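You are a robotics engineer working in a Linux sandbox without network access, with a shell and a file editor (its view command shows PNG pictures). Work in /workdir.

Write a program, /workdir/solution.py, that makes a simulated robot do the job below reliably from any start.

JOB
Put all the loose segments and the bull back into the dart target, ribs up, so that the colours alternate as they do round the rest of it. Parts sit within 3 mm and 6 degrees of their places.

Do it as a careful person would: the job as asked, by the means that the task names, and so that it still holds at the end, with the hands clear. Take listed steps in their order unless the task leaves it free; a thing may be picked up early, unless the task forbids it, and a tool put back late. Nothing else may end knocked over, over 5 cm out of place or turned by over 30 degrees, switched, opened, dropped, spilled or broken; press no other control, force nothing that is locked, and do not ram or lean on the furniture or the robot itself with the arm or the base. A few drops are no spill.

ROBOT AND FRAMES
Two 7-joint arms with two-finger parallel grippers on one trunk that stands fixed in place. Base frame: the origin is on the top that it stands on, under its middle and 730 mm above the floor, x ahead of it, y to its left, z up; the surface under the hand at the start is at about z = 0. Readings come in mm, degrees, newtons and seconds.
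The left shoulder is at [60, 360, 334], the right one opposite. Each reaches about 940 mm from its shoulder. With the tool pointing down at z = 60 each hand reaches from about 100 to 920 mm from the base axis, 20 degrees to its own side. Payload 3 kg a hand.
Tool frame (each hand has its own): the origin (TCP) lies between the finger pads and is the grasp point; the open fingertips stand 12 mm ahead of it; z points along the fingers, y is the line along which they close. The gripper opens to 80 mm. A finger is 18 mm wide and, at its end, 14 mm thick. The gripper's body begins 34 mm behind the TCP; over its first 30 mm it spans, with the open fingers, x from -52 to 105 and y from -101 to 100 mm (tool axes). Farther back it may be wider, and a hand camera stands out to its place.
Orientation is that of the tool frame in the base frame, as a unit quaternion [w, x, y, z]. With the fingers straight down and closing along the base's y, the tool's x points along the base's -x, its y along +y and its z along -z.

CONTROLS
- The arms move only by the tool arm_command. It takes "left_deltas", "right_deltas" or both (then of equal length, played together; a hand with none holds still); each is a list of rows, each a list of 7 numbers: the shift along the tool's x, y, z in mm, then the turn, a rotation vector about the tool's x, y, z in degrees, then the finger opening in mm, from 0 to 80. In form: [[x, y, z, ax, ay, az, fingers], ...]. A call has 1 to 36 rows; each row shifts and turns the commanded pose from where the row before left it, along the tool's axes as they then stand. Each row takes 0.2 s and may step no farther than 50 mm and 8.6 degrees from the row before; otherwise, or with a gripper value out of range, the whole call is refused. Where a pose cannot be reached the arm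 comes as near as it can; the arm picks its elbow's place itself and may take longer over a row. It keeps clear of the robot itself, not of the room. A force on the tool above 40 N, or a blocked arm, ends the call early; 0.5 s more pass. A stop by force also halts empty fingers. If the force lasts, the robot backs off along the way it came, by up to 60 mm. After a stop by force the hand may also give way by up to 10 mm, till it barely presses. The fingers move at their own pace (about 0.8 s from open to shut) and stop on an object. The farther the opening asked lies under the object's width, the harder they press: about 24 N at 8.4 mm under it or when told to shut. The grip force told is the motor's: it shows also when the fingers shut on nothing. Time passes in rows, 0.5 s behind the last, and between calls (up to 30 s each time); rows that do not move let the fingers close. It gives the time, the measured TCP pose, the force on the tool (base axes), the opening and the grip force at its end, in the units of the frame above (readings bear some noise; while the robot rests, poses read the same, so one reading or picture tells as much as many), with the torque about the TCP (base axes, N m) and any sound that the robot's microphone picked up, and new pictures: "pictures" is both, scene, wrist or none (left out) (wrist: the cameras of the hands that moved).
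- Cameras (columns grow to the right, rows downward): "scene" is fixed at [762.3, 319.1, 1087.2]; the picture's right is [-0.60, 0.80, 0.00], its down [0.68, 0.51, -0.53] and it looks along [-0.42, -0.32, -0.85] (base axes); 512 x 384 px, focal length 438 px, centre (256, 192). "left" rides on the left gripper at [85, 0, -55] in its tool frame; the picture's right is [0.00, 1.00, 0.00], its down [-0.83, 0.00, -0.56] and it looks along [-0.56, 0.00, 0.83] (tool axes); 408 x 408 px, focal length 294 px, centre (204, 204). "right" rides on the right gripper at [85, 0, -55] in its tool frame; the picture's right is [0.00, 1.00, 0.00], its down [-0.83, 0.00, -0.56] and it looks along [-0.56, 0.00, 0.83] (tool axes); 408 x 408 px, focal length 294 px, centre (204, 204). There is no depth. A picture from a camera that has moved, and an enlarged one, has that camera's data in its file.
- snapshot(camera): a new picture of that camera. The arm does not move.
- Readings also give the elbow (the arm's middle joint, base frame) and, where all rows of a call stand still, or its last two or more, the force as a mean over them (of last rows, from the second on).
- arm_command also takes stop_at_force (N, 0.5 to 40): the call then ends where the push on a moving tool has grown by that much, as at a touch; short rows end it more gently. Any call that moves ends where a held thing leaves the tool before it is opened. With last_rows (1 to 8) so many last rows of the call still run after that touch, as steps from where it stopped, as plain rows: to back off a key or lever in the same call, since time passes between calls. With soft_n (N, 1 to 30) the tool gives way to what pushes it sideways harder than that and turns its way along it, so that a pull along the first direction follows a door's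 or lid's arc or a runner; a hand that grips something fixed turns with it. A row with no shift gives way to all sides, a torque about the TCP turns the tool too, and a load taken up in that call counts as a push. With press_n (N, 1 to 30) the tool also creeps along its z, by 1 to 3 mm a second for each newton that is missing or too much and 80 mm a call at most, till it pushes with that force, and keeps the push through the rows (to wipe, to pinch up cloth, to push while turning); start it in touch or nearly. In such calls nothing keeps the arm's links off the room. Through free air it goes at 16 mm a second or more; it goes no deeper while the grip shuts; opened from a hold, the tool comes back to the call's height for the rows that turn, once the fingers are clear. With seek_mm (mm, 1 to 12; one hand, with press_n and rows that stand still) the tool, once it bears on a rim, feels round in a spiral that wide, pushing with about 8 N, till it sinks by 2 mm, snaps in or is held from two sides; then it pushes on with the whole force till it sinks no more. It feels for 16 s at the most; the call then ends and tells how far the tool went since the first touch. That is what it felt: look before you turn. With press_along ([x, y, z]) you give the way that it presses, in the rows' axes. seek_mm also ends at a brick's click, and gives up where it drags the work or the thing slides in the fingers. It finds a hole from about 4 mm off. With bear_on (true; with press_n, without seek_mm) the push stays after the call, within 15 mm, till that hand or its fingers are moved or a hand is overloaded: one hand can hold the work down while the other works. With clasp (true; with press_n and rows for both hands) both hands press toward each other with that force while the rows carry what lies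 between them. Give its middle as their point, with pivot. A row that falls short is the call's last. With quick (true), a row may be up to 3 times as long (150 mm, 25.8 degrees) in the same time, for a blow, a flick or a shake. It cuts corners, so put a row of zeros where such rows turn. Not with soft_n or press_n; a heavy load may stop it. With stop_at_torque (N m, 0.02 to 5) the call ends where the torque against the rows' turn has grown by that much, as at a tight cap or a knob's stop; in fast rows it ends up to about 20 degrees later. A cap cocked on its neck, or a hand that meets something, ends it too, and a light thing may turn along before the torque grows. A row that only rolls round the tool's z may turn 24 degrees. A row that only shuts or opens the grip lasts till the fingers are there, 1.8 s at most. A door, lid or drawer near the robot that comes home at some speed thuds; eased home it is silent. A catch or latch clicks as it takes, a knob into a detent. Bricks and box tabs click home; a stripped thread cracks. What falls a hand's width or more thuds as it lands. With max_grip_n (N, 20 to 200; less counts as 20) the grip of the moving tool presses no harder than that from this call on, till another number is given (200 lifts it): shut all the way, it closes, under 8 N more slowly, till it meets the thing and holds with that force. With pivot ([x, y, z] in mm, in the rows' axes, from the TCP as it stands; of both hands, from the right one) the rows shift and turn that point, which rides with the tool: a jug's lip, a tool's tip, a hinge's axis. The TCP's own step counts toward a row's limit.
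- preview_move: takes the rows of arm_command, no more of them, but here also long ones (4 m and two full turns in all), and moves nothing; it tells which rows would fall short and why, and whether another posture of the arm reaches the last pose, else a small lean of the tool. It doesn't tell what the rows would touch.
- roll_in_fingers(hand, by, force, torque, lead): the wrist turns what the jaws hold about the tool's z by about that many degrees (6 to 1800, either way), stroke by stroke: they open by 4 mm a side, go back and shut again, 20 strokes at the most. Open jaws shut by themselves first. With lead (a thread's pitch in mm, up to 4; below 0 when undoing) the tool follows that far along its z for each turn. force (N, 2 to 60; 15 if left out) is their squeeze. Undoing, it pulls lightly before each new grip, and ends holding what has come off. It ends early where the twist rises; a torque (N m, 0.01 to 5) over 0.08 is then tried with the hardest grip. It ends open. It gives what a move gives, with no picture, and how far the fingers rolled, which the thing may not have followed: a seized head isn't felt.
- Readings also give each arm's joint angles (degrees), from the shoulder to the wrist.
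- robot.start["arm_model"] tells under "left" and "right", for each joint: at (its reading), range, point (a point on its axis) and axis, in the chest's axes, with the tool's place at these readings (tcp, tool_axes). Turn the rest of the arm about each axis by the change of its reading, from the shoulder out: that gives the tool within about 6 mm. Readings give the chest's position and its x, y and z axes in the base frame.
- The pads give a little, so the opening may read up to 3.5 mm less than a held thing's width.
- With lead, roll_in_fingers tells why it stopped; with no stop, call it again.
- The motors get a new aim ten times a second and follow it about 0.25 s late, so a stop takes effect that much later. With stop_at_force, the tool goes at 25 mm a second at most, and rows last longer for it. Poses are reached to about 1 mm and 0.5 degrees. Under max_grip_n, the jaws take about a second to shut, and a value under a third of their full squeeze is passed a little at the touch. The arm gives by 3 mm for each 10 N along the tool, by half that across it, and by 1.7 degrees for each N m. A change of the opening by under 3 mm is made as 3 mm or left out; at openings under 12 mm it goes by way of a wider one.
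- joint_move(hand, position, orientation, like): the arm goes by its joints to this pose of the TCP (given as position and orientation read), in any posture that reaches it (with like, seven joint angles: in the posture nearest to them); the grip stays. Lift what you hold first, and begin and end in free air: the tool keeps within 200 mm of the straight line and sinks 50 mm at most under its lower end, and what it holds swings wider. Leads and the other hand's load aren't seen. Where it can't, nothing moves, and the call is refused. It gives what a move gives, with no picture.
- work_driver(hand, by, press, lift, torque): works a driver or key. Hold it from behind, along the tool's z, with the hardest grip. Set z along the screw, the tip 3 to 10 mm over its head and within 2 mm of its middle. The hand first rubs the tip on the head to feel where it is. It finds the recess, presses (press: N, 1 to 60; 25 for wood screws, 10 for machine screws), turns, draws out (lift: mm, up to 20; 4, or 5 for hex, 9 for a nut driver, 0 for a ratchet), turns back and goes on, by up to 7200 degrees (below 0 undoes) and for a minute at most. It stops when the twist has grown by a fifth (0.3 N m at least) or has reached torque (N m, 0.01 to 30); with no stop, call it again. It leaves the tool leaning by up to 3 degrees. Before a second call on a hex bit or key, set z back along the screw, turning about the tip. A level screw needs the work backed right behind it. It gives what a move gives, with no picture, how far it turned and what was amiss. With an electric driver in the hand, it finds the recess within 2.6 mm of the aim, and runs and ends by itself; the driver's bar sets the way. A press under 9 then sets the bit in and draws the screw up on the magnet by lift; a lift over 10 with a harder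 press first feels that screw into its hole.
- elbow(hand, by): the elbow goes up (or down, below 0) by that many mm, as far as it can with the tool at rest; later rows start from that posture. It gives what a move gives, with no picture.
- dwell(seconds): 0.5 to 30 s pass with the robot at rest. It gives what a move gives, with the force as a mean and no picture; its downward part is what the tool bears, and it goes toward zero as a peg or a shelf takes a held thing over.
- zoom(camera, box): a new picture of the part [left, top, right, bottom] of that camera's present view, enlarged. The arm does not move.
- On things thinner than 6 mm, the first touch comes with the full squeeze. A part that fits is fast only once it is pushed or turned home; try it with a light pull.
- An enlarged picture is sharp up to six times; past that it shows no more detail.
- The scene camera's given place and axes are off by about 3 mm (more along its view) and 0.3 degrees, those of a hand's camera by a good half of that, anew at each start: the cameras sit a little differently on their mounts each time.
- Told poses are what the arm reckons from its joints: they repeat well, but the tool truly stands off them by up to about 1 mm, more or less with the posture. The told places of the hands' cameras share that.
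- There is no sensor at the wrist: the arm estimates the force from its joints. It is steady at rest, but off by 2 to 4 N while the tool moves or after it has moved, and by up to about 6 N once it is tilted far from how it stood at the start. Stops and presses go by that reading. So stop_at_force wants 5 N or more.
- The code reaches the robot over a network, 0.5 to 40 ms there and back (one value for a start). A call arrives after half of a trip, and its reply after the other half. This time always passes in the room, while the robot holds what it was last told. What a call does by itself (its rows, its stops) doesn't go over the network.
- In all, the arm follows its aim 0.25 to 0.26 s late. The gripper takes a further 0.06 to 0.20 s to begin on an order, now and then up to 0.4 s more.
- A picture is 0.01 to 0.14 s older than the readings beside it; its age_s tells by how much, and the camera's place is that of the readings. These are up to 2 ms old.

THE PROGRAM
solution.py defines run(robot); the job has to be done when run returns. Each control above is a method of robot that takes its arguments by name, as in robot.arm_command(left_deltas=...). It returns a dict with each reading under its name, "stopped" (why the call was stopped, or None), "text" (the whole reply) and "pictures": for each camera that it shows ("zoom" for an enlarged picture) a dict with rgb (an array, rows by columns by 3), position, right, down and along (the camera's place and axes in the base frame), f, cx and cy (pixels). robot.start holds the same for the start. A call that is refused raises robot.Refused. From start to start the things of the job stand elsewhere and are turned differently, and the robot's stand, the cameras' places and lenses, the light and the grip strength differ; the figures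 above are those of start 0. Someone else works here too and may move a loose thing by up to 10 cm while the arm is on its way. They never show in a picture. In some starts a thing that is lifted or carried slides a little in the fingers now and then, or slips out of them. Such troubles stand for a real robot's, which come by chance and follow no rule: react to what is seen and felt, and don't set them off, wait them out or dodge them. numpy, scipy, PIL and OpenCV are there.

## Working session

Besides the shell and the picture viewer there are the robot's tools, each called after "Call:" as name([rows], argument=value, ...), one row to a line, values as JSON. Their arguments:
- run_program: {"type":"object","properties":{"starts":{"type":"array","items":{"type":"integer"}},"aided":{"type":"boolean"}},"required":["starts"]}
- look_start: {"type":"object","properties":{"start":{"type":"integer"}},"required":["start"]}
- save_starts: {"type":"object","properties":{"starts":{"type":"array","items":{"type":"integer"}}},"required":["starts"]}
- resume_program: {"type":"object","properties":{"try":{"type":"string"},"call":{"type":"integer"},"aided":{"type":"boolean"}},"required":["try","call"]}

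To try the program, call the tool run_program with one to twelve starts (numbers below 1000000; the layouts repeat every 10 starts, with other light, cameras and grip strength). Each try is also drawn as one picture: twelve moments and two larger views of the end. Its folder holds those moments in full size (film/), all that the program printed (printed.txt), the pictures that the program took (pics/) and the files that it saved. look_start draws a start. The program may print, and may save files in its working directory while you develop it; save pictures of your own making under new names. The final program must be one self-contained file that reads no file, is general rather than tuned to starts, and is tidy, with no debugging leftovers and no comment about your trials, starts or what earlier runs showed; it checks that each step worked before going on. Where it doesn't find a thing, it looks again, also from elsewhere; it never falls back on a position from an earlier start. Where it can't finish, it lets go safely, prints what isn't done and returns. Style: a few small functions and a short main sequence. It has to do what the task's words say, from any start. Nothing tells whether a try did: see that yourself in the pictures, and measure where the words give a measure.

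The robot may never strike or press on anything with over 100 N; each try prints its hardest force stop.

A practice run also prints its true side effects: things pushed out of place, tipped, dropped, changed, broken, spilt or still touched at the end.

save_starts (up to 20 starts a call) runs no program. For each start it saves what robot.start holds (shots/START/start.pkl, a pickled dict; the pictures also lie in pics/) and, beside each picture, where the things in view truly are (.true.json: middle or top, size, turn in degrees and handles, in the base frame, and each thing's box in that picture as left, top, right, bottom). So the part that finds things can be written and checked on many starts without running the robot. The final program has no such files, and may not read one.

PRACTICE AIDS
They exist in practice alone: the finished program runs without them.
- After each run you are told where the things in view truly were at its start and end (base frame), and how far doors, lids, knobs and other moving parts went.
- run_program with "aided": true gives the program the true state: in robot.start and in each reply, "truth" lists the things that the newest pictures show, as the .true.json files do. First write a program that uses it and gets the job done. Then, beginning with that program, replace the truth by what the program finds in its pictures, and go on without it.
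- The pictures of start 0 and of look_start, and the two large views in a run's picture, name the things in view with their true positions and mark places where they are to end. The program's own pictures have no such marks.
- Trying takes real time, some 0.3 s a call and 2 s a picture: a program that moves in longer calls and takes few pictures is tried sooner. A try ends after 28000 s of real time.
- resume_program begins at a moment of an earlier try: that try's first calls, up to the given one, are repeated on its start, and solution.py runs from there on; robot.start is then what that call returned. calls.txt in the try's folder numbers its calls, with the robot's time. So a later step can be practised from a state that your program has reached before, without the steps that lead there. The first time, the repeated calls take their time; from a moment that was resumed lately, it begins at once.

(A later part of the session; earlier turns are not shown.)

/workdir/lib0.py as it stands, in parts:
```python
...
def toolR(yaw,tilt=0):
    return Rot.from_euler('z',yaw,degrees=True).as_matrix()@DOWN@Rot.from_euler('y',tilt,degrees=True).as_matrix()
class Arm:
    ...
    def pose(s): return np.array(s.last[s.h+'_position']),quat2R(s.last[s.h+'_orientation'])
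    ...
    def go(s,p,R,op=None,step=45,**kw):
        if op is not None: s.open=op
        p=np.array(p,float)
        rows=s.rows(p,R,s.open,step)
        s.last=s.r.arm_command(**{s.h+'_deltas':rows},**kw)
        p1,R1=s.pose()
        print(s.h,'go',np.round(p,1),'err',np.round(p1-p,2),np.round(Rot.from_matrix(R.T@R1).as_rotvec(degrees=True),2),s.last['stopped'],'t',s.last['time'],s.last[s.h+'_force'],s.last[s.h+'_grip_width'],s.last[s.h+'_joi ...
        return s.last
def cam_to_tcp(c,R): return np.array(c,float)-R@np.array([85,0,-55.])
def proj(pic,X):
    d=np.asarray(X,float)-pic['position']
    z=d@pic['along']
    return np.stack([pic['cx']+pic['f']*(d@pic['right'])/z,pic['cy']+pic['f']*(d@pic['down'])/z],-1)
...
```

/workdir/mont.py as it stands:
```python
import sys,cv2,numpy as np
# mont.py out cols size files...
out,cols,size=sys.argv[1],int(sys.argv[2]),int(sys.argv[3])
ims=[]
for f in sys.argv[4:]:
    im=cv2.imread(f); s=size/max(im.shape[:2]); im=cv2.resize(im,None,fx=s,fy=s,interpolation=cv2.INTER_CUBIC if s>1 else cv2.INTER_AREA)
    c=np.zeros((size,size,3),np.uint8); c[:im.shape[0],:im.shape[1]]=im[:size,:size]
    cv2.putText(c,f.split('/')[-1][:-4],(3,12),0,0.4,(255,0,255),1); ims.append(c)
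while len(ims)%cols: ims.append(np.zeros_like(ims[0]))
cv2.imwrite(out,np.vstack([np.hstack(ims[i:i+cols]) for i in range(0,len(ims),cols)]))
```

View /workdir/pics/a.png

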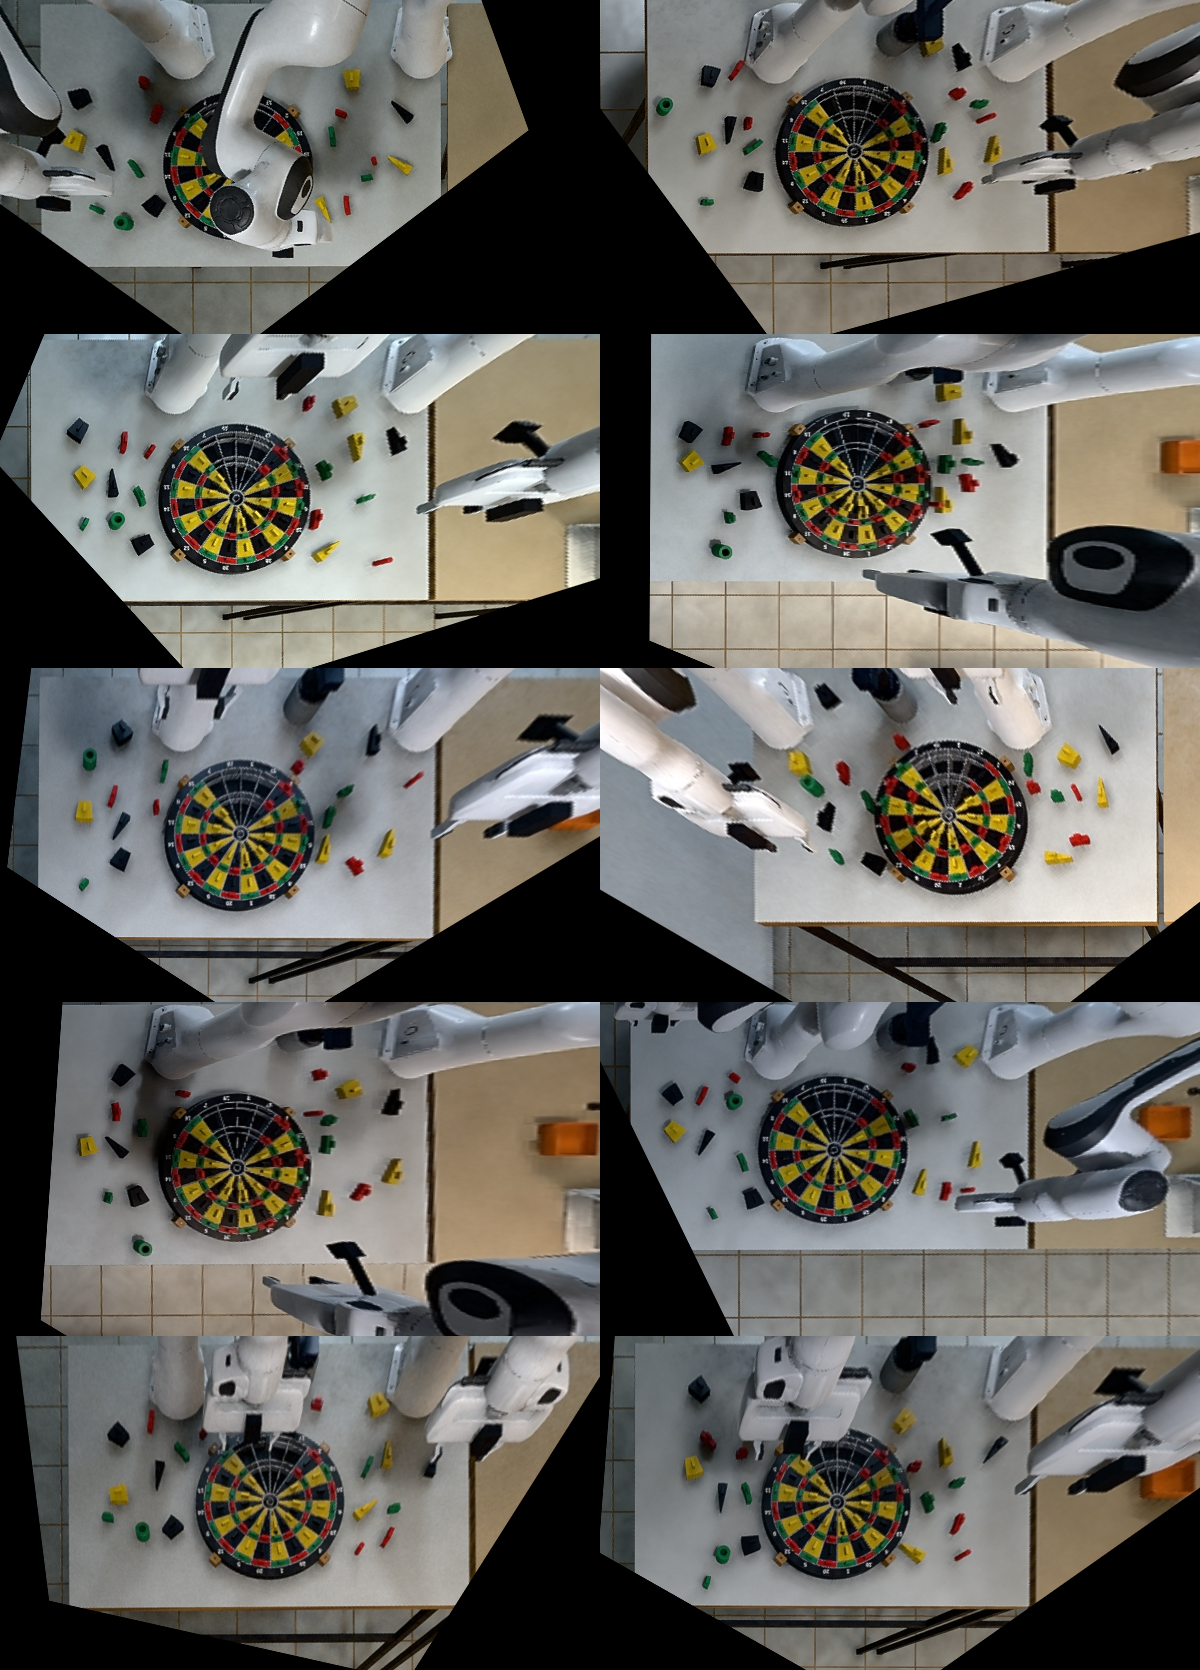

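```bash
cd /workdir; cat lib0.py > solution.py; cat >> solution.py <<'E'
def run(robot):
    L=Arm(robot,'left');Rr=Arm(robot,'right')
    P={}
    L.go([450,350,300],toolR(0))
    Rr.go([450,-450,300],toolR(0))
    for t in robot.start['truth']:
        c=np.array(t['centre']); 
        for arm,sh in((L,[60,360]),(Rr,[60,-360])):
            d=np.hypot(*(c[:2]-sh))
            if d<230 or 600<d<900 and min(np.hypot(*(c[:2]-[60,360])),np.hypot(*(c[:2]-[60,-360])))<230:
                yaw=t['yaw']+(90 if t['name'][0] in 'nw' else 0)
                for fl in(0,180):
                    p0,R0=arm.pose(); R=toolR(yaw+fl); p=np.array([c[0],c[1],30])
                    rv=Rot.from_matrix(R0.T@R).as_rotvec(degrees=True)
                    rows=[[*map(float,R0.T@(p+[0,0,60]-p0)),*map(float,rv),30],[0,0,60,0,0,0,30]]
                    r=robot.preview_move(**{arm.h+'_deltas':rows})
                    print(t['name'],c,arm.h,round(d),yaw+fl,{k:v for k,v in r.items() if k not in('truth','text','pictures','stopped')})
    # hand shape: the left camera looks at the right hand
    Rr.go([500,-100,150],toolR(0),op=20)
    def cam(c,target):
        al=np.array(target,float)-c; al/=np.linalg.norm(al)
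        yaw=np.degrees(np.arctan2(al[1],al[0])); tilt=34-np.degrees(np.arccos(-al[2]))
        R=toolR(yaw,tilt); L.go(cam_to_tcp(c,R),R)
    cam([560,330,260],[500,-100,190])
    for k,yaw in enumerate([0,45,90]):
        Rr.go([500,-100,150],toolR(yaw),op=20)
        P[f'hand{k}']=robot.zoom(camera='left',box=[102,82,306,286])['pictures']['zoom']
        u=proj(robot.snapshot(camera='left')['pictures']['left'],[500,-100,155])
        P[f'tip{k}']=robot.zoom(camera='left',box=[u[0]-34,u[1]-34,u[0]+34,u[1]+34])['pictures']['zoom']
        P[f'pose{k}']=Rr.pose()
    P['own']=robot.snapshot(camera='right')['pictures']['right']
    P['ownz']=robot.zoom(camera='right',box=[124,248,284,408])['pictures']['zoom']
    P['scene']=robot.snapshot(camera='scene')['pictures']['scene']
    pickle.dump(P,open('e3.pkl','wb'))
E
```

```text
(no output)
```

Call:
run_program(starts=[1], aided=true)

```text
start 1: the program ran to its end; ended at 17 s after 37 calls; force stops 0; side effects: none; picture: runs/005_start1/film.png
truly, at the start (base frame, mm): narrow segment middle [339.0, 291.0, 13.0], turned -95.0 degrees; short ring segment middle [496.0, -574.0, 13.0], turned -92.0 degrees; wide segment middle [22.0, 111.0, 13.0], turned -169.0 degrees; long ring segment middle [288.0, 127.0, 13.0], turned -20.0 degrees; narrow segment middle [278.0, -505.0, 13.0], turned 83.0 degrees; short ring segment middle [257.0, -449.0, 13.0], turned 178.0 degrees; wide segment middle [433.0, -430.0, 13.0], turned -103.0 degrees; long ring segment middle [94.0, -483.0, 13.0], turned -32.0 degrees; narrow segment middle [375.0, 144.0, 13.0], turned -85.0 degrees; short ring segment middle [202.0, 250.0, 13.0], turned -101.0 degrees; wide segment middle [318.0, -578.0, 13.0],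 turned -70.0 degrees; long ring segment middle [329.0, -434.0, 13.0], turned -54.0 degrees; narrow segment middle [57.0, 197.0, 13.0], turned -69.0 degrees; short ring segment middle [172.0, 184.0, 13.0], turned 46.0 degrees; wide segment middle [113.0, -563.0, 13.0], turned 76.0 degrees; long ring segment middle [465.0, 200.0, 13.0], turned -38.0 degrees
truly, at the end (base frame, mm): short ring segment middle [496.0, -574.0, 13.0], turned -92.0 degrees; wide segment middle [22.0, 111.0, 13.0], turned -169.0 degrees; long ring segment middle [288.0, 127.0, 13.0], turned -20.0 degrees; narrow segment middle [278.0, -505.0, 13.0], turned 83.0 degrees; short ring segment middle [257.0, -449.0, 13.0], turned 178.0 degrees; wide segment middle [433.0, -430.0, 13.0], turned -103.0 degrees; long ring segment middle [94.0, -483.0, 13.0], turned -32.0 degrees; narrow segment middle [375.0, 144.0, 13.0], turned -85.0 degrees; short ring segment middle [202.0, 250.0, 13.0], turned -101.0 degrees; wide segment middle [318.0, -578.0, 13.0], turned -70.0 degrees; long ring segment middle [329.0, -434.0, 13.0], turned -54.0 degrees; narrow segment middle [57.0, 197.0, 13.0], turned -69.0 degrees; short ring segment middle [172.0, 184.0, 13.0], turned 46.0 degrees; wide segment middle [113.0, -563.0, 13.0], turned 76.0 degrees; long ring segment middle [465.0, 200.0, 13.0], turned -38.0 degrees; bull ring middle [207.0, -703.0, 13.0], turned -92.0 degrees
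g segment [202. 250.  13.] right 626 79.0 {'right hand would fall short': 'row 1, 2 (row 1: the arm would meet the other arm; short by 20.0 mm and 2.0 degrees; no clear posture reaches the last pose from here; it does with the tool turned by [6.0, 29.0, 0.0] degrees about the base axes)'}
narrow segment [ 57. 197.  13.] left 163 21.0 {'left hand would fall short': "row 1, 2 (row 1: the arm would meet the robot's body; short by 284.0 mm and 12.0 degrees; no clear posture reaches the last pose from here; it does with the tool turned by [27.0, -12.0, 0.0] degrees about the base axes)"}
narrow segment [ 57. 197.  13.] left 163 201.0 {'left hand would fall short': "row 1, 2 (row 1: the arm would meet the robot's body; short by 284.0 mm and 96.0 degrees; no clear posture reaches the last pose from here)"}
short ring segment [172. 184.  13.] left 209 46.0 {'left hand would fall short': 'row 1, 2 (row 1: joint 2, 4 at its end (1 is at the shoulder); short by 158.0 mm and 18.0 degrees; another posture of the arm reaches the last pose)'}
short ring segment [172. 184.  13.] left 209 226.0 {'left hand would fall short': 'row 1, 2 (row 1: joint 2, 4 at its end (1 is at the shoulder); short by 159.0 mm and 55.0 degrees; another posture of the arm reaches the last pose)'}
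wide segment [ 113. -563.   13.] right 210 166.0 {'right hand would fall short': 'row 1, 2 (row 1: joint 2, 4 at its end (1 is at the shoulder); short by 176.0 mm and 70.0 degrees; another posture of the arm reaches the last pose)'}
wide segment [ 113. -563.   13.] right 210 346.0 {'right hand would fall short': 'row 1, 2 (row 1: joint 2, 4 at its end (1 is at the shoulder); short by 173.0 mm and 6.0 degrees; another posture of the arm reaches the last pose)'}
right go [ 500. -100.  150.] err [0.5 0.9 2.8] [-0.34  0.    0.23] None t 8.5 [-0.4, 0.4, -0.1] 19.8 [-82.9, -26.0, 114.6, 133.1, 37.3, 41.6, 4.7]
left go [546.4 232.7 284.4] err [-0.62  0.32  0.52] [-0.06  0.04  0.04] None t 12.7 [-0.8, 1.3, -0.4] 80.0 [81.0, 2.8, -81.4, 129.7, 53.2, 70.2, -127.0]
right go [ 500. -100.  150.] err [ 0.9 -0.7 -0.1] [-0.11 -0.46 -0.34] None t 13.4 [-1.3, -0.4, 0.5] 19.8 [-83.2, -26.3, 115.1, 133.4, 37.7, 40.8, 4.0]
right go [ 500. -100.  150.] err [-0.8  0.7  0. ] [ 0.02  0.26 -0.13] None t 15.4 [-1.3, -0.4, 1.7] 19.8 [-90.5, -20.7, 122.6, 133.9, 28.6, 38.4, -34.4]
right go [ 500. -100.  150.] err [ 0.1 -0.5 -0.2] [-0.08 -0.24 -0.  ] None t 17.1 [-1.3, -1.7, 1.1] 19.8 [-99.0, -16.8, 130.7, 134.6, 22.2, 36.3, -75.2]
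```

```bash
cd /workdir; cut -c1-330 runs/005_start1/printed.txt | head -30; cat runs/005_start1/calls.txt | tail -20; d=runs/005_start1/pics; python3 - <<'E'
import pickle,cv2,os
P=pickle.load(open('runs/005_start1/e3.pkl','rb'))
os.makedirs('pics/e3',exist_ok=True)
for k,p in P.items():
    if 'pose' not in k: cv2.imwrite(f'pics/e3/{k}.png',p['rgb'][...,::-1])
E
cd pics/e3; python3 ../../mont.py ../a.png 3 510 hand?.png tip?.png own.png ownz.png scene.png
```

```text
left go [450. 350. 300.] err [ 0.6 -0.6 -0.2] [0. 0. 0.] None t 3.1 [0.3, -1.9, 0.1] 80.0 [17.1, -26.3, -15.1, 149.6, -8.0, 56.2, 8.0]
right go [ 450. -450.  300.] err [ 0.  -0.2 -0.5] [0.34 0.23 0.  ] None t 5.8 [-1.6, -0.3, 1.4] 80.0 [-57.2, -31.6, 42.3, 147.0, 23.7, 59.7, -31.9]
short ring segment [ 257. -449.   13.] left 833 178.0 {'left hand would fall short': "row 1, 2 (row 1: the arm would meet the robot's body; short by 372.0 mm and 78.0 degrees; no clear posture reaches the last pose from here)"}
short ring segment [ 257. -449.   13.] left 833 358.0 {'left hand would fall short': 'row 1, 2 (row 1: the arm would meet the other arm; short by 150.0 mm and 0.0 degrees; no clear posture reaches the last pose from here)'}
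short ring segment [ 257. -449.   13.] right 216 178.0 {'right hand would fall short': 'row 1, 2 (row 1: joint 2, 4, 7 at its end (1 is at the shoulder); short by 65.0 mm and 40.0 degrees; another posture of the arm reaches the last pose)'}
short ring segment [ 257. -449.   13.] right 216 358.0 {'right hand would fall short': 'row 1, 2 (row 1: joint 4 at its end (1 is at the shoulder); short by 68.0 mm and 0.0 degrees; another posture of the arm reaches the last pose)'}
long ring segment [  94. -483.   13.] left 844 -32.0 {'left hand would fall short': 'row 1, 2 (row 1: the arm would meet the other arm; short by 289.0 mm and 10.0 degrees; no clear posture reaches the last pose from here)'}
long ring segment [  94. -483.   13.] left 844 148.0 {'left hand would fall short': "row 1, 2 (row 1: the arm would meet the robot's body; short by 391.0 mm and 63.0 degrees; no clear posture reaches the last pose from here)"}
long ring segment [  94. -483.   13.] right 128 -32.0 {'right hand would fall short': 'row 1, 2 (row 1: joint 2, 4 at its end (1 is at the shoulder); short by 216.0 mm and 16.0 degrees; no clear posture reaches the last pose from here)'}
long ring segment [  94. -483.   13.] right 128 148.0 {'right hand would fall short': 'row 1, 2 (row 1: joint 2, 4 at its end (1 is at the shoulder); short by 216.0 mm and 77.0 degrees; no clear posture reaches the last pose from here)'}
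short ring segment [202. 250.  13.] left 180 -101.0 {'left hand would fall short': "row 1, 2 (row 1: the arm would meet the robot's body; short by 156.0 mm and 46.0 degrees; no clear posture reaches the last pose from here; it does with the tool turned by [6.0, 29.0, 0.0] degrees about the base axes)"}
short ring segment [202. 250.  13.] left 180 79.0 {'left hand would fall short': "row 1, 2 (row 1: the arm would meet the robot's body; short by 156.0 mm and 37.0 degrees; no clear posture reaches the last pose from here; it does with the tool turned by [6.0, 29.0, 0.0] degrees about the base axes)"}
short ring segment [202. 250.  13.] right 626 -101.0 {'right hand would fall short': "row 1, 2 (row 1: the arm would meet the robot's body; short by 121.0 mm and 16.0 degrees; no clear posture reaches the last pose from here; it does with the tool turned by [6.0, 29.0, 0.0] degrees about the base axes)"}
short ring segment [202. 250.  13.] right 626 79.0 {'right hand would fall short': 'row 1, 2 (row 1: the arm would meet the other arm; short by 20.0 mm and 2.0 degrees; no clear posture reaches the last pose from here; it does with the tool turned by [6.0, 29.0, 0.0] degrees about the base axes)'}
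narrow segment [ 57. 197.  13.] left 163 21.0 {'left hand would fall short': "row 1, 2 (row 1: the arm would meet the robot's body; short by 284.0 mm and 12.0 degrees; no clear posture reaches the last pose from here; it does with the tool turned by [27.0, -12.0, 0.0] degrees about the base axes)"}
narrow segment [ 57. 197.  13.] left 163 201.0 {'left hand would fall short': "row 1, 2 (row 1: the arm would meet the robot's body; short by 284.0 mm and 96.0 degrees; no clear posture reaches the last pose from here)"}
short ring segment [172. 184.  13.] left 209 46.0 {'left hand would fall short': 'row 1, 2 (row 1: joint 2, 4 at its end (1 is at the shoulder); short by 158.0 mm and 18.0 degrees; another posture of the arm reaches the last pose)'}
short ring segment [172. 184.  13.] left 209 226.0 {'left hand would fall short': 'row 1, 2 (row 1: joint 2, 4 at its end (1 is at the shoulder); short by 159.0 mm and 55.0 degrees; another posture of the arm reaches the last pose)'}
wide segment [ 113. -563.   13.] right 210 166.0 {'right hand would fall short': 'row 1, 2 (row 1: joint 2, 4 at its end (1 is at the shoulder); short by 176.0 mm and 70.0 degrees; another posture of the arm reaches the last pose)'}
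wide segment [ 113. -563.   13.] right 210 346.0 {'right hand would fall short': 'row 1, 2 (row 1: joint 2, 4 at its end (1 is at the shoulder); short by 173.0 mm and 6.0 degrees; another posture of the arm reaches the last pose)'}
right go [ 500. -100.  150.] err [0.5 0.9 2.8] [-0.34  0.    0.23] None t 8.5 [-0.4, 0.4, -0.1] 19.8 [-82.9, -26.0, 114.6, 133.1, 37.3, 41.6, 4.7]
left go [546.4 232.7 284.4] err [-0.62  0.32  0.52] [-0.06  0.04  0.04] None t 12.7 [-0.8, 1.3, -0.4] 80.0 [81.0, 2.8, -81.4, 129.7, 53.2, 70.2, -127.0]
right go [ 500. -100.  150.] err [ 0.9 -0.7 -0.1] [-0.11 -0.46 -0.34] None t 13.4 [-1.3, -0.4, 0.5] 19.8 [-83.2, -26.3, 115.1, 133.4, 37.7, 40.8, 4.0]
right go [ 500. -100.  150.] err [-0.8  0.7  0. ] [ 0.02  0.26 -0.13] None t 15.4 [-1.3, -0.4, 1.7] 19.8 [-90.5, -20.7, 122.6, 133.9, 28.6, 38.4, -34.4]
right go [ 500. -100.  150.] err [ 0.1 -0.5 -0.2] [-0.08 -0.24 -0.  ] None t 17.1 [-1.3, -1.7, 1.1] 19.8 [-99.0, -16.8, 130.7, 134.6, 22.2, 36.3, -75.2]
18 6.1 s preview_move
19 6.1 s preview_move
20 6.2 s preview_move
21 8.5 s arm_command
22 12.7 s arm_command
23 13.4 s arm_command
24 13.5 s zoom
25 13.5 s snapshot
26 13.5 s zoom
27 15.4 s arm_command
28 15.4 s zoom
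29 15.4 s snapshot
30 15.4 s zoom
31 17.1 s arm_command
32 17.2 s zoom
33 17.2 s snapshot
34 17.2 s zoom
35 17.3 s snapshot
36 17.3 s zoom
37 17.3 s snapshot
```

View /workdir/pics/a.png

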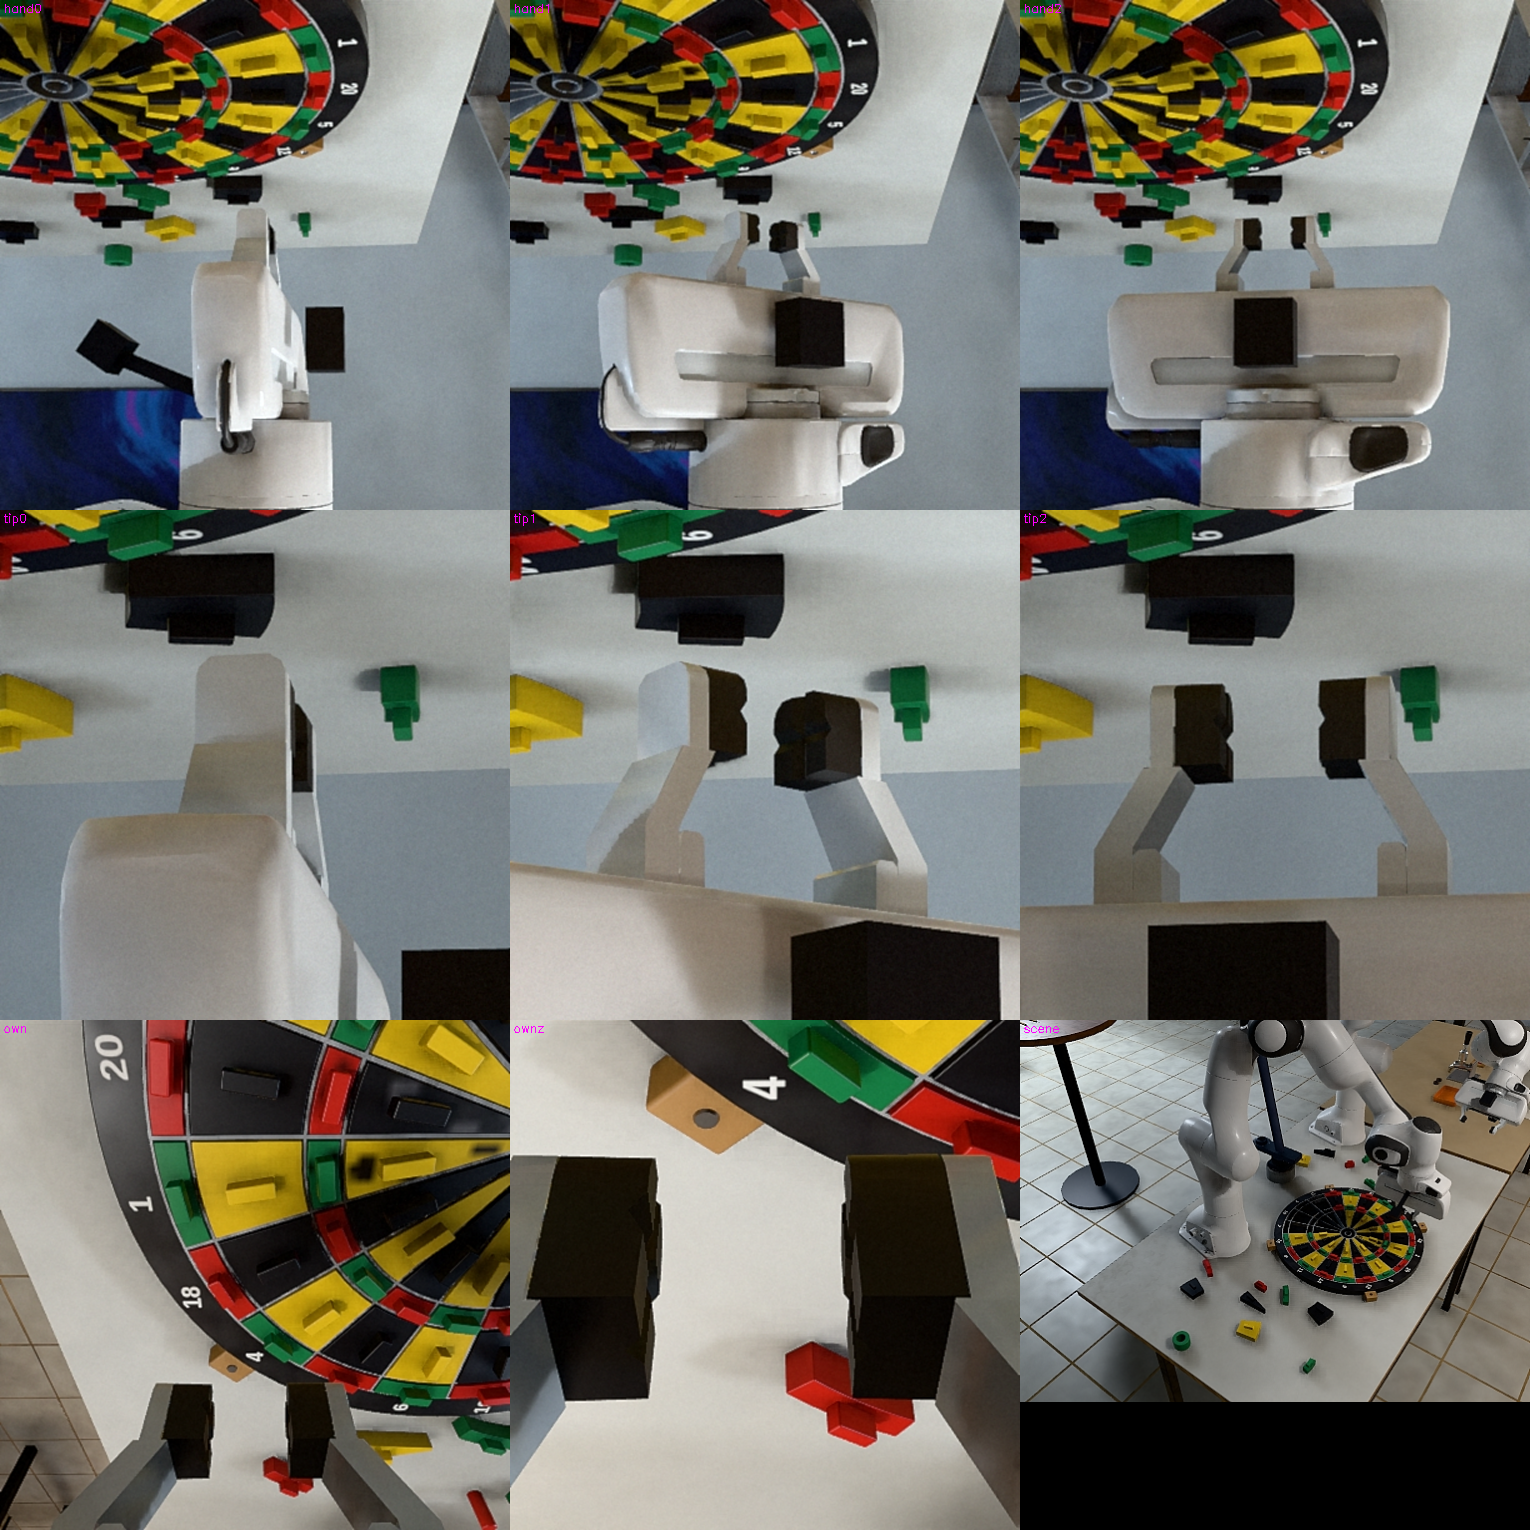

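```bash
cd /workdir; cat > dev/kin.py <<'E'
import numpy as np
from scipy.spatial.transform import Rotation as Rot
class Chain:
    def __init__(s,start,hand):
        m=start['arm_model'][hand]; off=np.array(start['chest position'])
        s.at=np.array(m['at']); s.range=np.array(m['range']); s.point=np.array(m['point'])+off
        s.axis=np.array(m['axis']); s.axis/=np.linalg.norm(s.axis,axis=1)[:,None]
        s.tcp=np.array(m['tcp'])+off; s.R=Rot.from_matrix(np.array(m['tool_axes']).T).as_matrix()
    def fk(s,q):
        q=np.atleast_2d(q); n=len(q); R=np.tile(np.eye(3),(n,1,1)); t=np.zeros((n,3)); P=[];A=[]
        for i in range(7):
            P.append(R@s.point[i]+t);A.append(R@s.axis[i])
            R=R@Rot.from_rotvec(np.radians(q[:,i]-s.at[i])[:,None]*s.axis[i]).as_matrix(); t=P[-1]-R@s.point[i]
        return R@s.tcp+t,R@s.R,np.stack(P,1),np.stack(A,1)
E
cat > dev/pole.py <<'E'
import pickle,numpy as np,cv2,sys,re
np.set_printoptions(suppress=True,linewidth=160,precision=1)
sys.path[:0]=['.','dev']
from lib0 import proj
from kin import *
d=pickle.load(open('shots/0/start.pkl','rb'))
ch={h:Chain(d,h) for h in('left','right')}
for l in open('runs/004_start0/printed.txt').readlines()[::4]:
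    m=re.match(r'(\w+) go \[(.*?)\] err \[(.*?)\].*\[(.*?)\]$',l.strip())
    p=np.array(m[2].split(),float)+np.array(m[3].split(),float); q=np.array(m[4].split(','),float)
    print(ch[m[1]].fk(q)[0][0]-p,end=' ')
ims=[]
for s in (1,4,5,7,3,9):
    d=pickle.load(open(f'shots/{s}/start.pkl','rb')); p=d['pictures']['scene']
    im=cv2.resize((255*(p['rgb']/255)**.7).astype(np.uint8),None,fx=3,fy=3,interpolation=cv2.INTER_CUBIC)
    for z in range(0,900,50):
        for x,c in((0,(255,0,0)),(-100,(0,255,0))):
            u=proj(p,[x,0,z])*3; cv2.circle(im,(int(u[0]),int(u[1])),2,c,-1)
    u=(proj(p,[0,0,0])*3).astype(int); x0=max(0,u[0]-250); y0=max(0,u[1]-600)
    ims.append(im[y0:y0+700,x0:x0+500])
cv2.imwrite('pics/a.png',np.vstack([np.hstack(ims[i:i+3]) for i in range(0,6,3)])[...,::-1])
E
python3 dev/pole.py
```

```text
[-0.1  0.2 -0.1] [0.6 0.1 0.6] [-0.4 -0.8 -0.1] [-0.2  0.2  0. ] [0.2 0.4 0.6] [ 0.1 -0.   0.2] [-0.2  0.1  0.2] [ 0.3 -0.3  0.6] [-0.2  0.1  0. ] [-0.1  0.2  0.1] [0.5 0.1 0.5] 
```

View /workdir/pics/a.png

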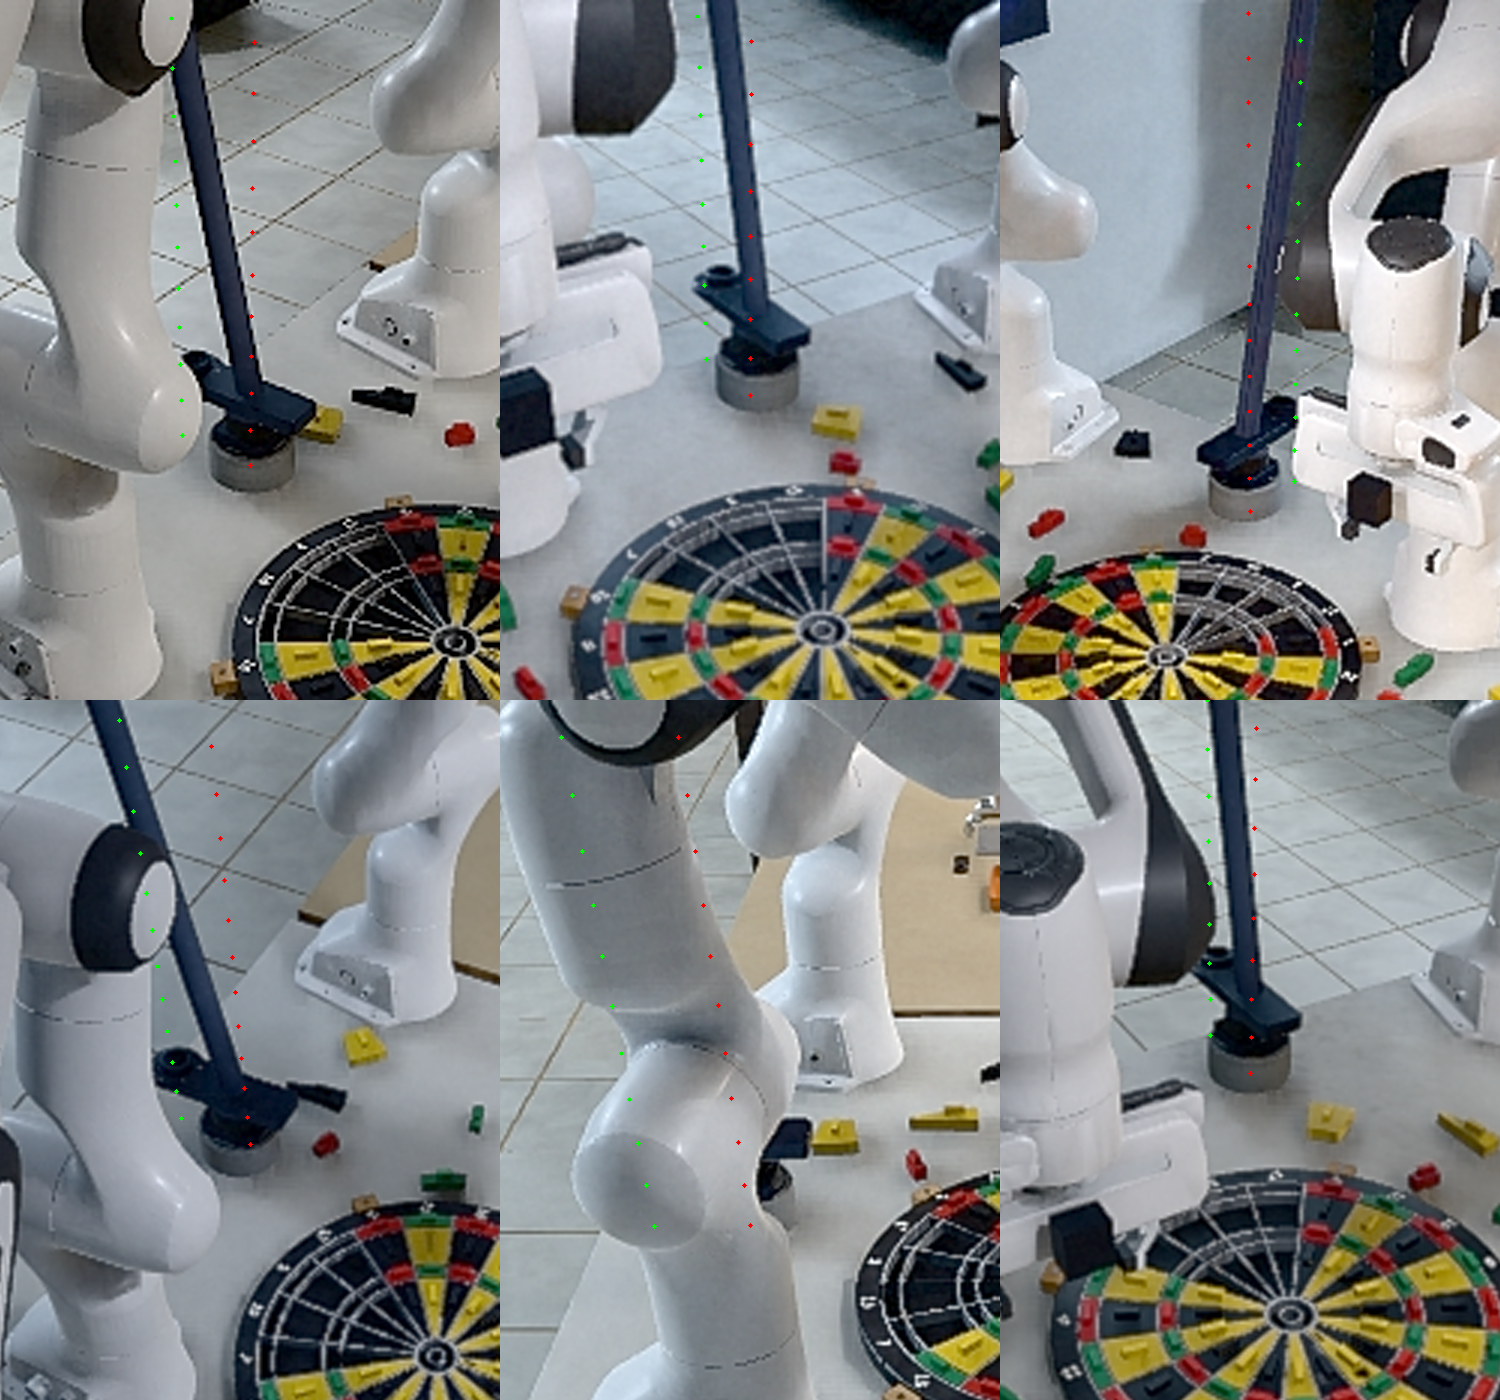

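```bash
cd /workdir; cat > dev/pole2.py <<'E'
import pickle,numpy as np,cv2,sys,re
np.set_printoptions(suppress=True,linewidth=160,precision=3)
sys.path[:0]=['.','dev']
from lib0 import proj
pts={1:[(246,380),(186,70)],4:[(757-500,305),(728-500,10)],5:[(1248-1000,435),(1298-1000,20)],7:[(228,1085-700),(105,705-700)],9:[(1247-1000,990-700),(1225-1000,705-700)]}
N=[];C=[];PP={}
def ray(p,u): return p['along']+p['right']*(u[0]-p['cx'])/p['f']+p['down']*(u[1]-p['cy'])/p['f']
for s,us in pts.items():
    p=pickle.load(open(f'shots/{s}/start.pkl','rb'))['pictures']['scene']
    u=(proj(p,[0,0,0])*3).astype(int); o=np.array([max(0,u[0]-250),max(0,u[1]-600)]); PP[s]=p,o
    n=np.cross(*[ray(p,(np.array(u)+o)/3) for u in us]); n/=np.linalg.norm(n); N.append(n);C.append(n@p['position'])
N=np.array(N);C=np.array(C)
for z in (110,300,600,900): print(z,np.linalg.lstsq(N[:,:2],C-N[:,2]*z,rcond=None)[:2])
def tri(d):
    A=[];b=[]
    for s,u in d.items():
        p,o=PP[s]; r=ray(p,(np.array(u)+o)/3); r/=np.linalg.norm(r); M=np.eye(3)-np.outer(r,r);A.append(M);b.append(M@p['position'])
    return np.linalg.lstsq(np.vstack(A),np.concatenate(b),rcond=None)[:2]
print('front +y corner',tri({1:(315,402),4:(810-500,327),5:(1207-1000,460),7:(297,1100-700),9:(1300-1000,1015-700)}))
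print('front -y corner',tri({1:(295,418),4:(778-500,337),5:(1197-1000,450),7:(282,1125-700),9:(1272-1000,1027-700)}))
print('rear knob',tri({1:(200,357),4:(720-500,273),5:(1280-1000,403),7:(175,1060-700),9:(1217-1000,955-700)}))
E
python3 dev/pole2.py
```

```text
110 (array([-5.611, -2.858]), array([367.551]))
300 (array([-43.692,  -2.486]), array([394.582]))
600 (array([-103.819,   -1.897]), array([521.55]))
900 (array([-163.947,   -1.309]), array([751.73]))
front +y corner (array([ 84.394,   5.779, 121.064]), array([525.249]))
front -y corner (array([ 76.431, -25.853, 114.068]), array([418.987]))
rear knob (array([-74.498,  -5.617, 125.845]), array([357.095]))
```

```bash
cd /workdir; cat > dev/kin.py <<'E'
import numpy as np
from scipy.spatial.transform import Rotation as Rot

def unit(v): return v/np.linalg.norm(v,axis=-1,keepdims=True)

# Balls (x, y, z, radius) round the hand in the tool's frame, round an arm's foot, and round the pole.
HAND_BALLS = np.array([(0, y, -60, 29) for y in (-75, -38, 0, 38, 75)] + [(0, y, -88, 30) for y in (-75, -38, 38, 75)]
                      + [(88, 0, -58, 22), (55, 0, -75, 14), (-38, 0, -50, 20), (-38, 0, -68, 20), (0, 0, -20, 22)]
                      + [(0, 0, -z, 48) for z in (120, 160, 200, 245)] + [(0,-68,-125,28),(0,68,-125,28)], float)
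FOOT_BALLS = np.array([(0, 0, 10, 74), (0, 0, 50, 68), (0, 0, 95, 62)] + [(0, 0, z, 57) for z in (140, 185, 230, 280, 334)]
                      + [(x, y, 25, 55) for x in (-50, -100) for y in (-42, 42)] + [(-60, 0, 75, 58)], float)
POLE_BALLS = np.array([(0, 0, 15, 54), (0, 0, 45, 52)] + [(x, 0, 105, 33) for x in (-80, -45, -10, 25, 60)]
                      + [(16 - 0.2 * z, 0, z, 23) for z in range(150, 1100, 30)], float)

def gaps(a,b):
    return (np.linalg.norm(a[...,:,None,:3]-b[...,None,:,:3],axis=-1)-a[...,:,None,3]-b[...,None,:,3]).min((-1,-2))

class Chain:
    def __init__(s,start,hand):
        m=start['arm_model'][hand]; off=np.array(start['chest position'])
        s.at=np.array(m['at']); s.range=np.array(m['range']); s.point=np.array(m['point'])+off
        s.axis=unit(np.array(m['axis']))
        s.tcp=np.array(m['tcp'])+off; s.R=Rot.from_matrix(np.array(m['tool_axes']).T).as_matrix()
        s.foot=FOOT_BALLS+[*s.point[0,:2],0,0]
        s.K=np.cross(np.eye(3),s.axis[:,None]); s.K2=s.K@s.K
    def fk(s,q):
        q=np.radians(np.atleast_2d(q)-s.at); n=len(q); R=np.tile(np.eye(3),(n,1,1)); t=np.zeros((n,3)); P=[];A=[]
        for i in range(7):
            P.append(R@s.point[i]+t);A.append(R@s.axis[i])
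            R=R@(np.eye(3)+np.sin(q[:,i,None,None])*s.K[i]+(1-np.cos(q[:,i,None,None]))*s.K2[i]); t=P[-1]-R@s.point[i]
        return R@s.tcp+t,R@s.R,np.stack(P,1),np.stack(A,1)
    def ik(s,p,R,q,steps=25):
        q=np.array(np.atleast_2d(q),float)
        for _ in range(steps):
            tp,tR,P,A=s.fk(q)
            e=np.c_[(p-tp)/300,Rot.from_matrix(R@tR.transpose(0,2,1)).as_rotvec()]
            J=np.concatenate([np.cross(A,tp[:,None]-P)/300,A],2)
            dq=np.degrees(J@np.linalg.solve(J.transpose(0,2,1)@J+1e-3*np.eye(6),e[...,None]))[...,0]
            q=np.clip(q+dq*np.minimum(1,25/(abs(dq).max(1,keepdims=True)+1e-9)),*s.range.T)
        return q,np.linalg.norm(e,axis=1)<.004
    def balls(s,q):
        tp,tR,P,A=s.fk(q); S,U,E,W=P[:,1],P[:,2],P[:,3],P[:,4]
        f=A[:,4]*np.sign(((W-E)*A[:,4]).sum(1,keepdims=True)); y=A[:,5]
        def B(*l): return np.stack([np.c_[c,np.full(len(c),r)] for c,r in l],1)
        upper=B((S-72*A[:,1],58),(S+72*A[:,1],58),*[(S+(U-S)*k,58) for k in(.2,.4,.6)])
        elbow=B((S+(U-S)*.8,58),(E-55*A[:,3],58),(E+55*A[:,3],58),(W-330*f,58))
        fore=B((W-270*f,58),(W-215*f+20*y,50),(W-160*f+60*y,36),(W-110*f+75*y,34),(W-60*f+80*y,38))
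        wrist=B((W+78*y,52),(W,54))
        hand=np.concatenate([tp[:,None]+HAND_BALLS[:,:3]@tR.transpose(0,2,1),np.broadcast_to(HAND_BALLS[:,3:],(len(tp),len(HAND_BALLS),1))],2)
        return upper,elbow,fore,wrist,hand
    def clearance(s,q,others):
        upper,elbow,fore,wrist,hand=s.balls(q); C=np.concatenate
        far=C([wrist,hand],1)
        return np.min([gaps(C([upper,elbow,fore,far],1),others),gaps(C([elbow,fore,far],1),s.foot),gaps(far,upper),gaps(fore[:,2:],upper),
                       gaps(hand[:,:14],C([elbow,fore],1)),(C([elbow,fore,wrist],1)@[0,0,1,-1]).min(1)-45],0)
E
cat > dev/overlay.py <<'E'
import pickle,numpy as np,cv2,sys,re
sys.path[:0]=['.','dev']
from lib0 import proj
from kin import *
ims=[]
for s in (1,3,5,8):
    d=pickle.load(open(f'shots/{s}/start.pkl','rb')); p=d['pictures']['scene']
    im=cv2.resize((255*(p['rgb']/255)**.7).astype(np.uint8),None,fx=1.7,fy=1.7,interpolation=cv2.INTER_CUBIC)
    B=[POLE_BALLS]
    for h in('left','right'):
        c=Chain(d,h); B+=[b[0] for b in c.balls(d[h+'_joint angles'])]+[c.foot]
    for b in np.vstack(B):
        u=proj(p,b[:3])*1.7; r=b[3]*p['f']/((b[:3]-p['position'])@p['along'])*1.7
        cv2.circle(im,(int(u[0]),int(u[1])),int(r),(255,0,0),1)
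    ims.append(im)
cv2.imwrite('pics/a.png',np.vstack([np.hstack(ims[i:i+2]) for i in range(0,4,2)])[...,::-1])
E
python3 dev/overlay.py
```

```text
(no output)
```

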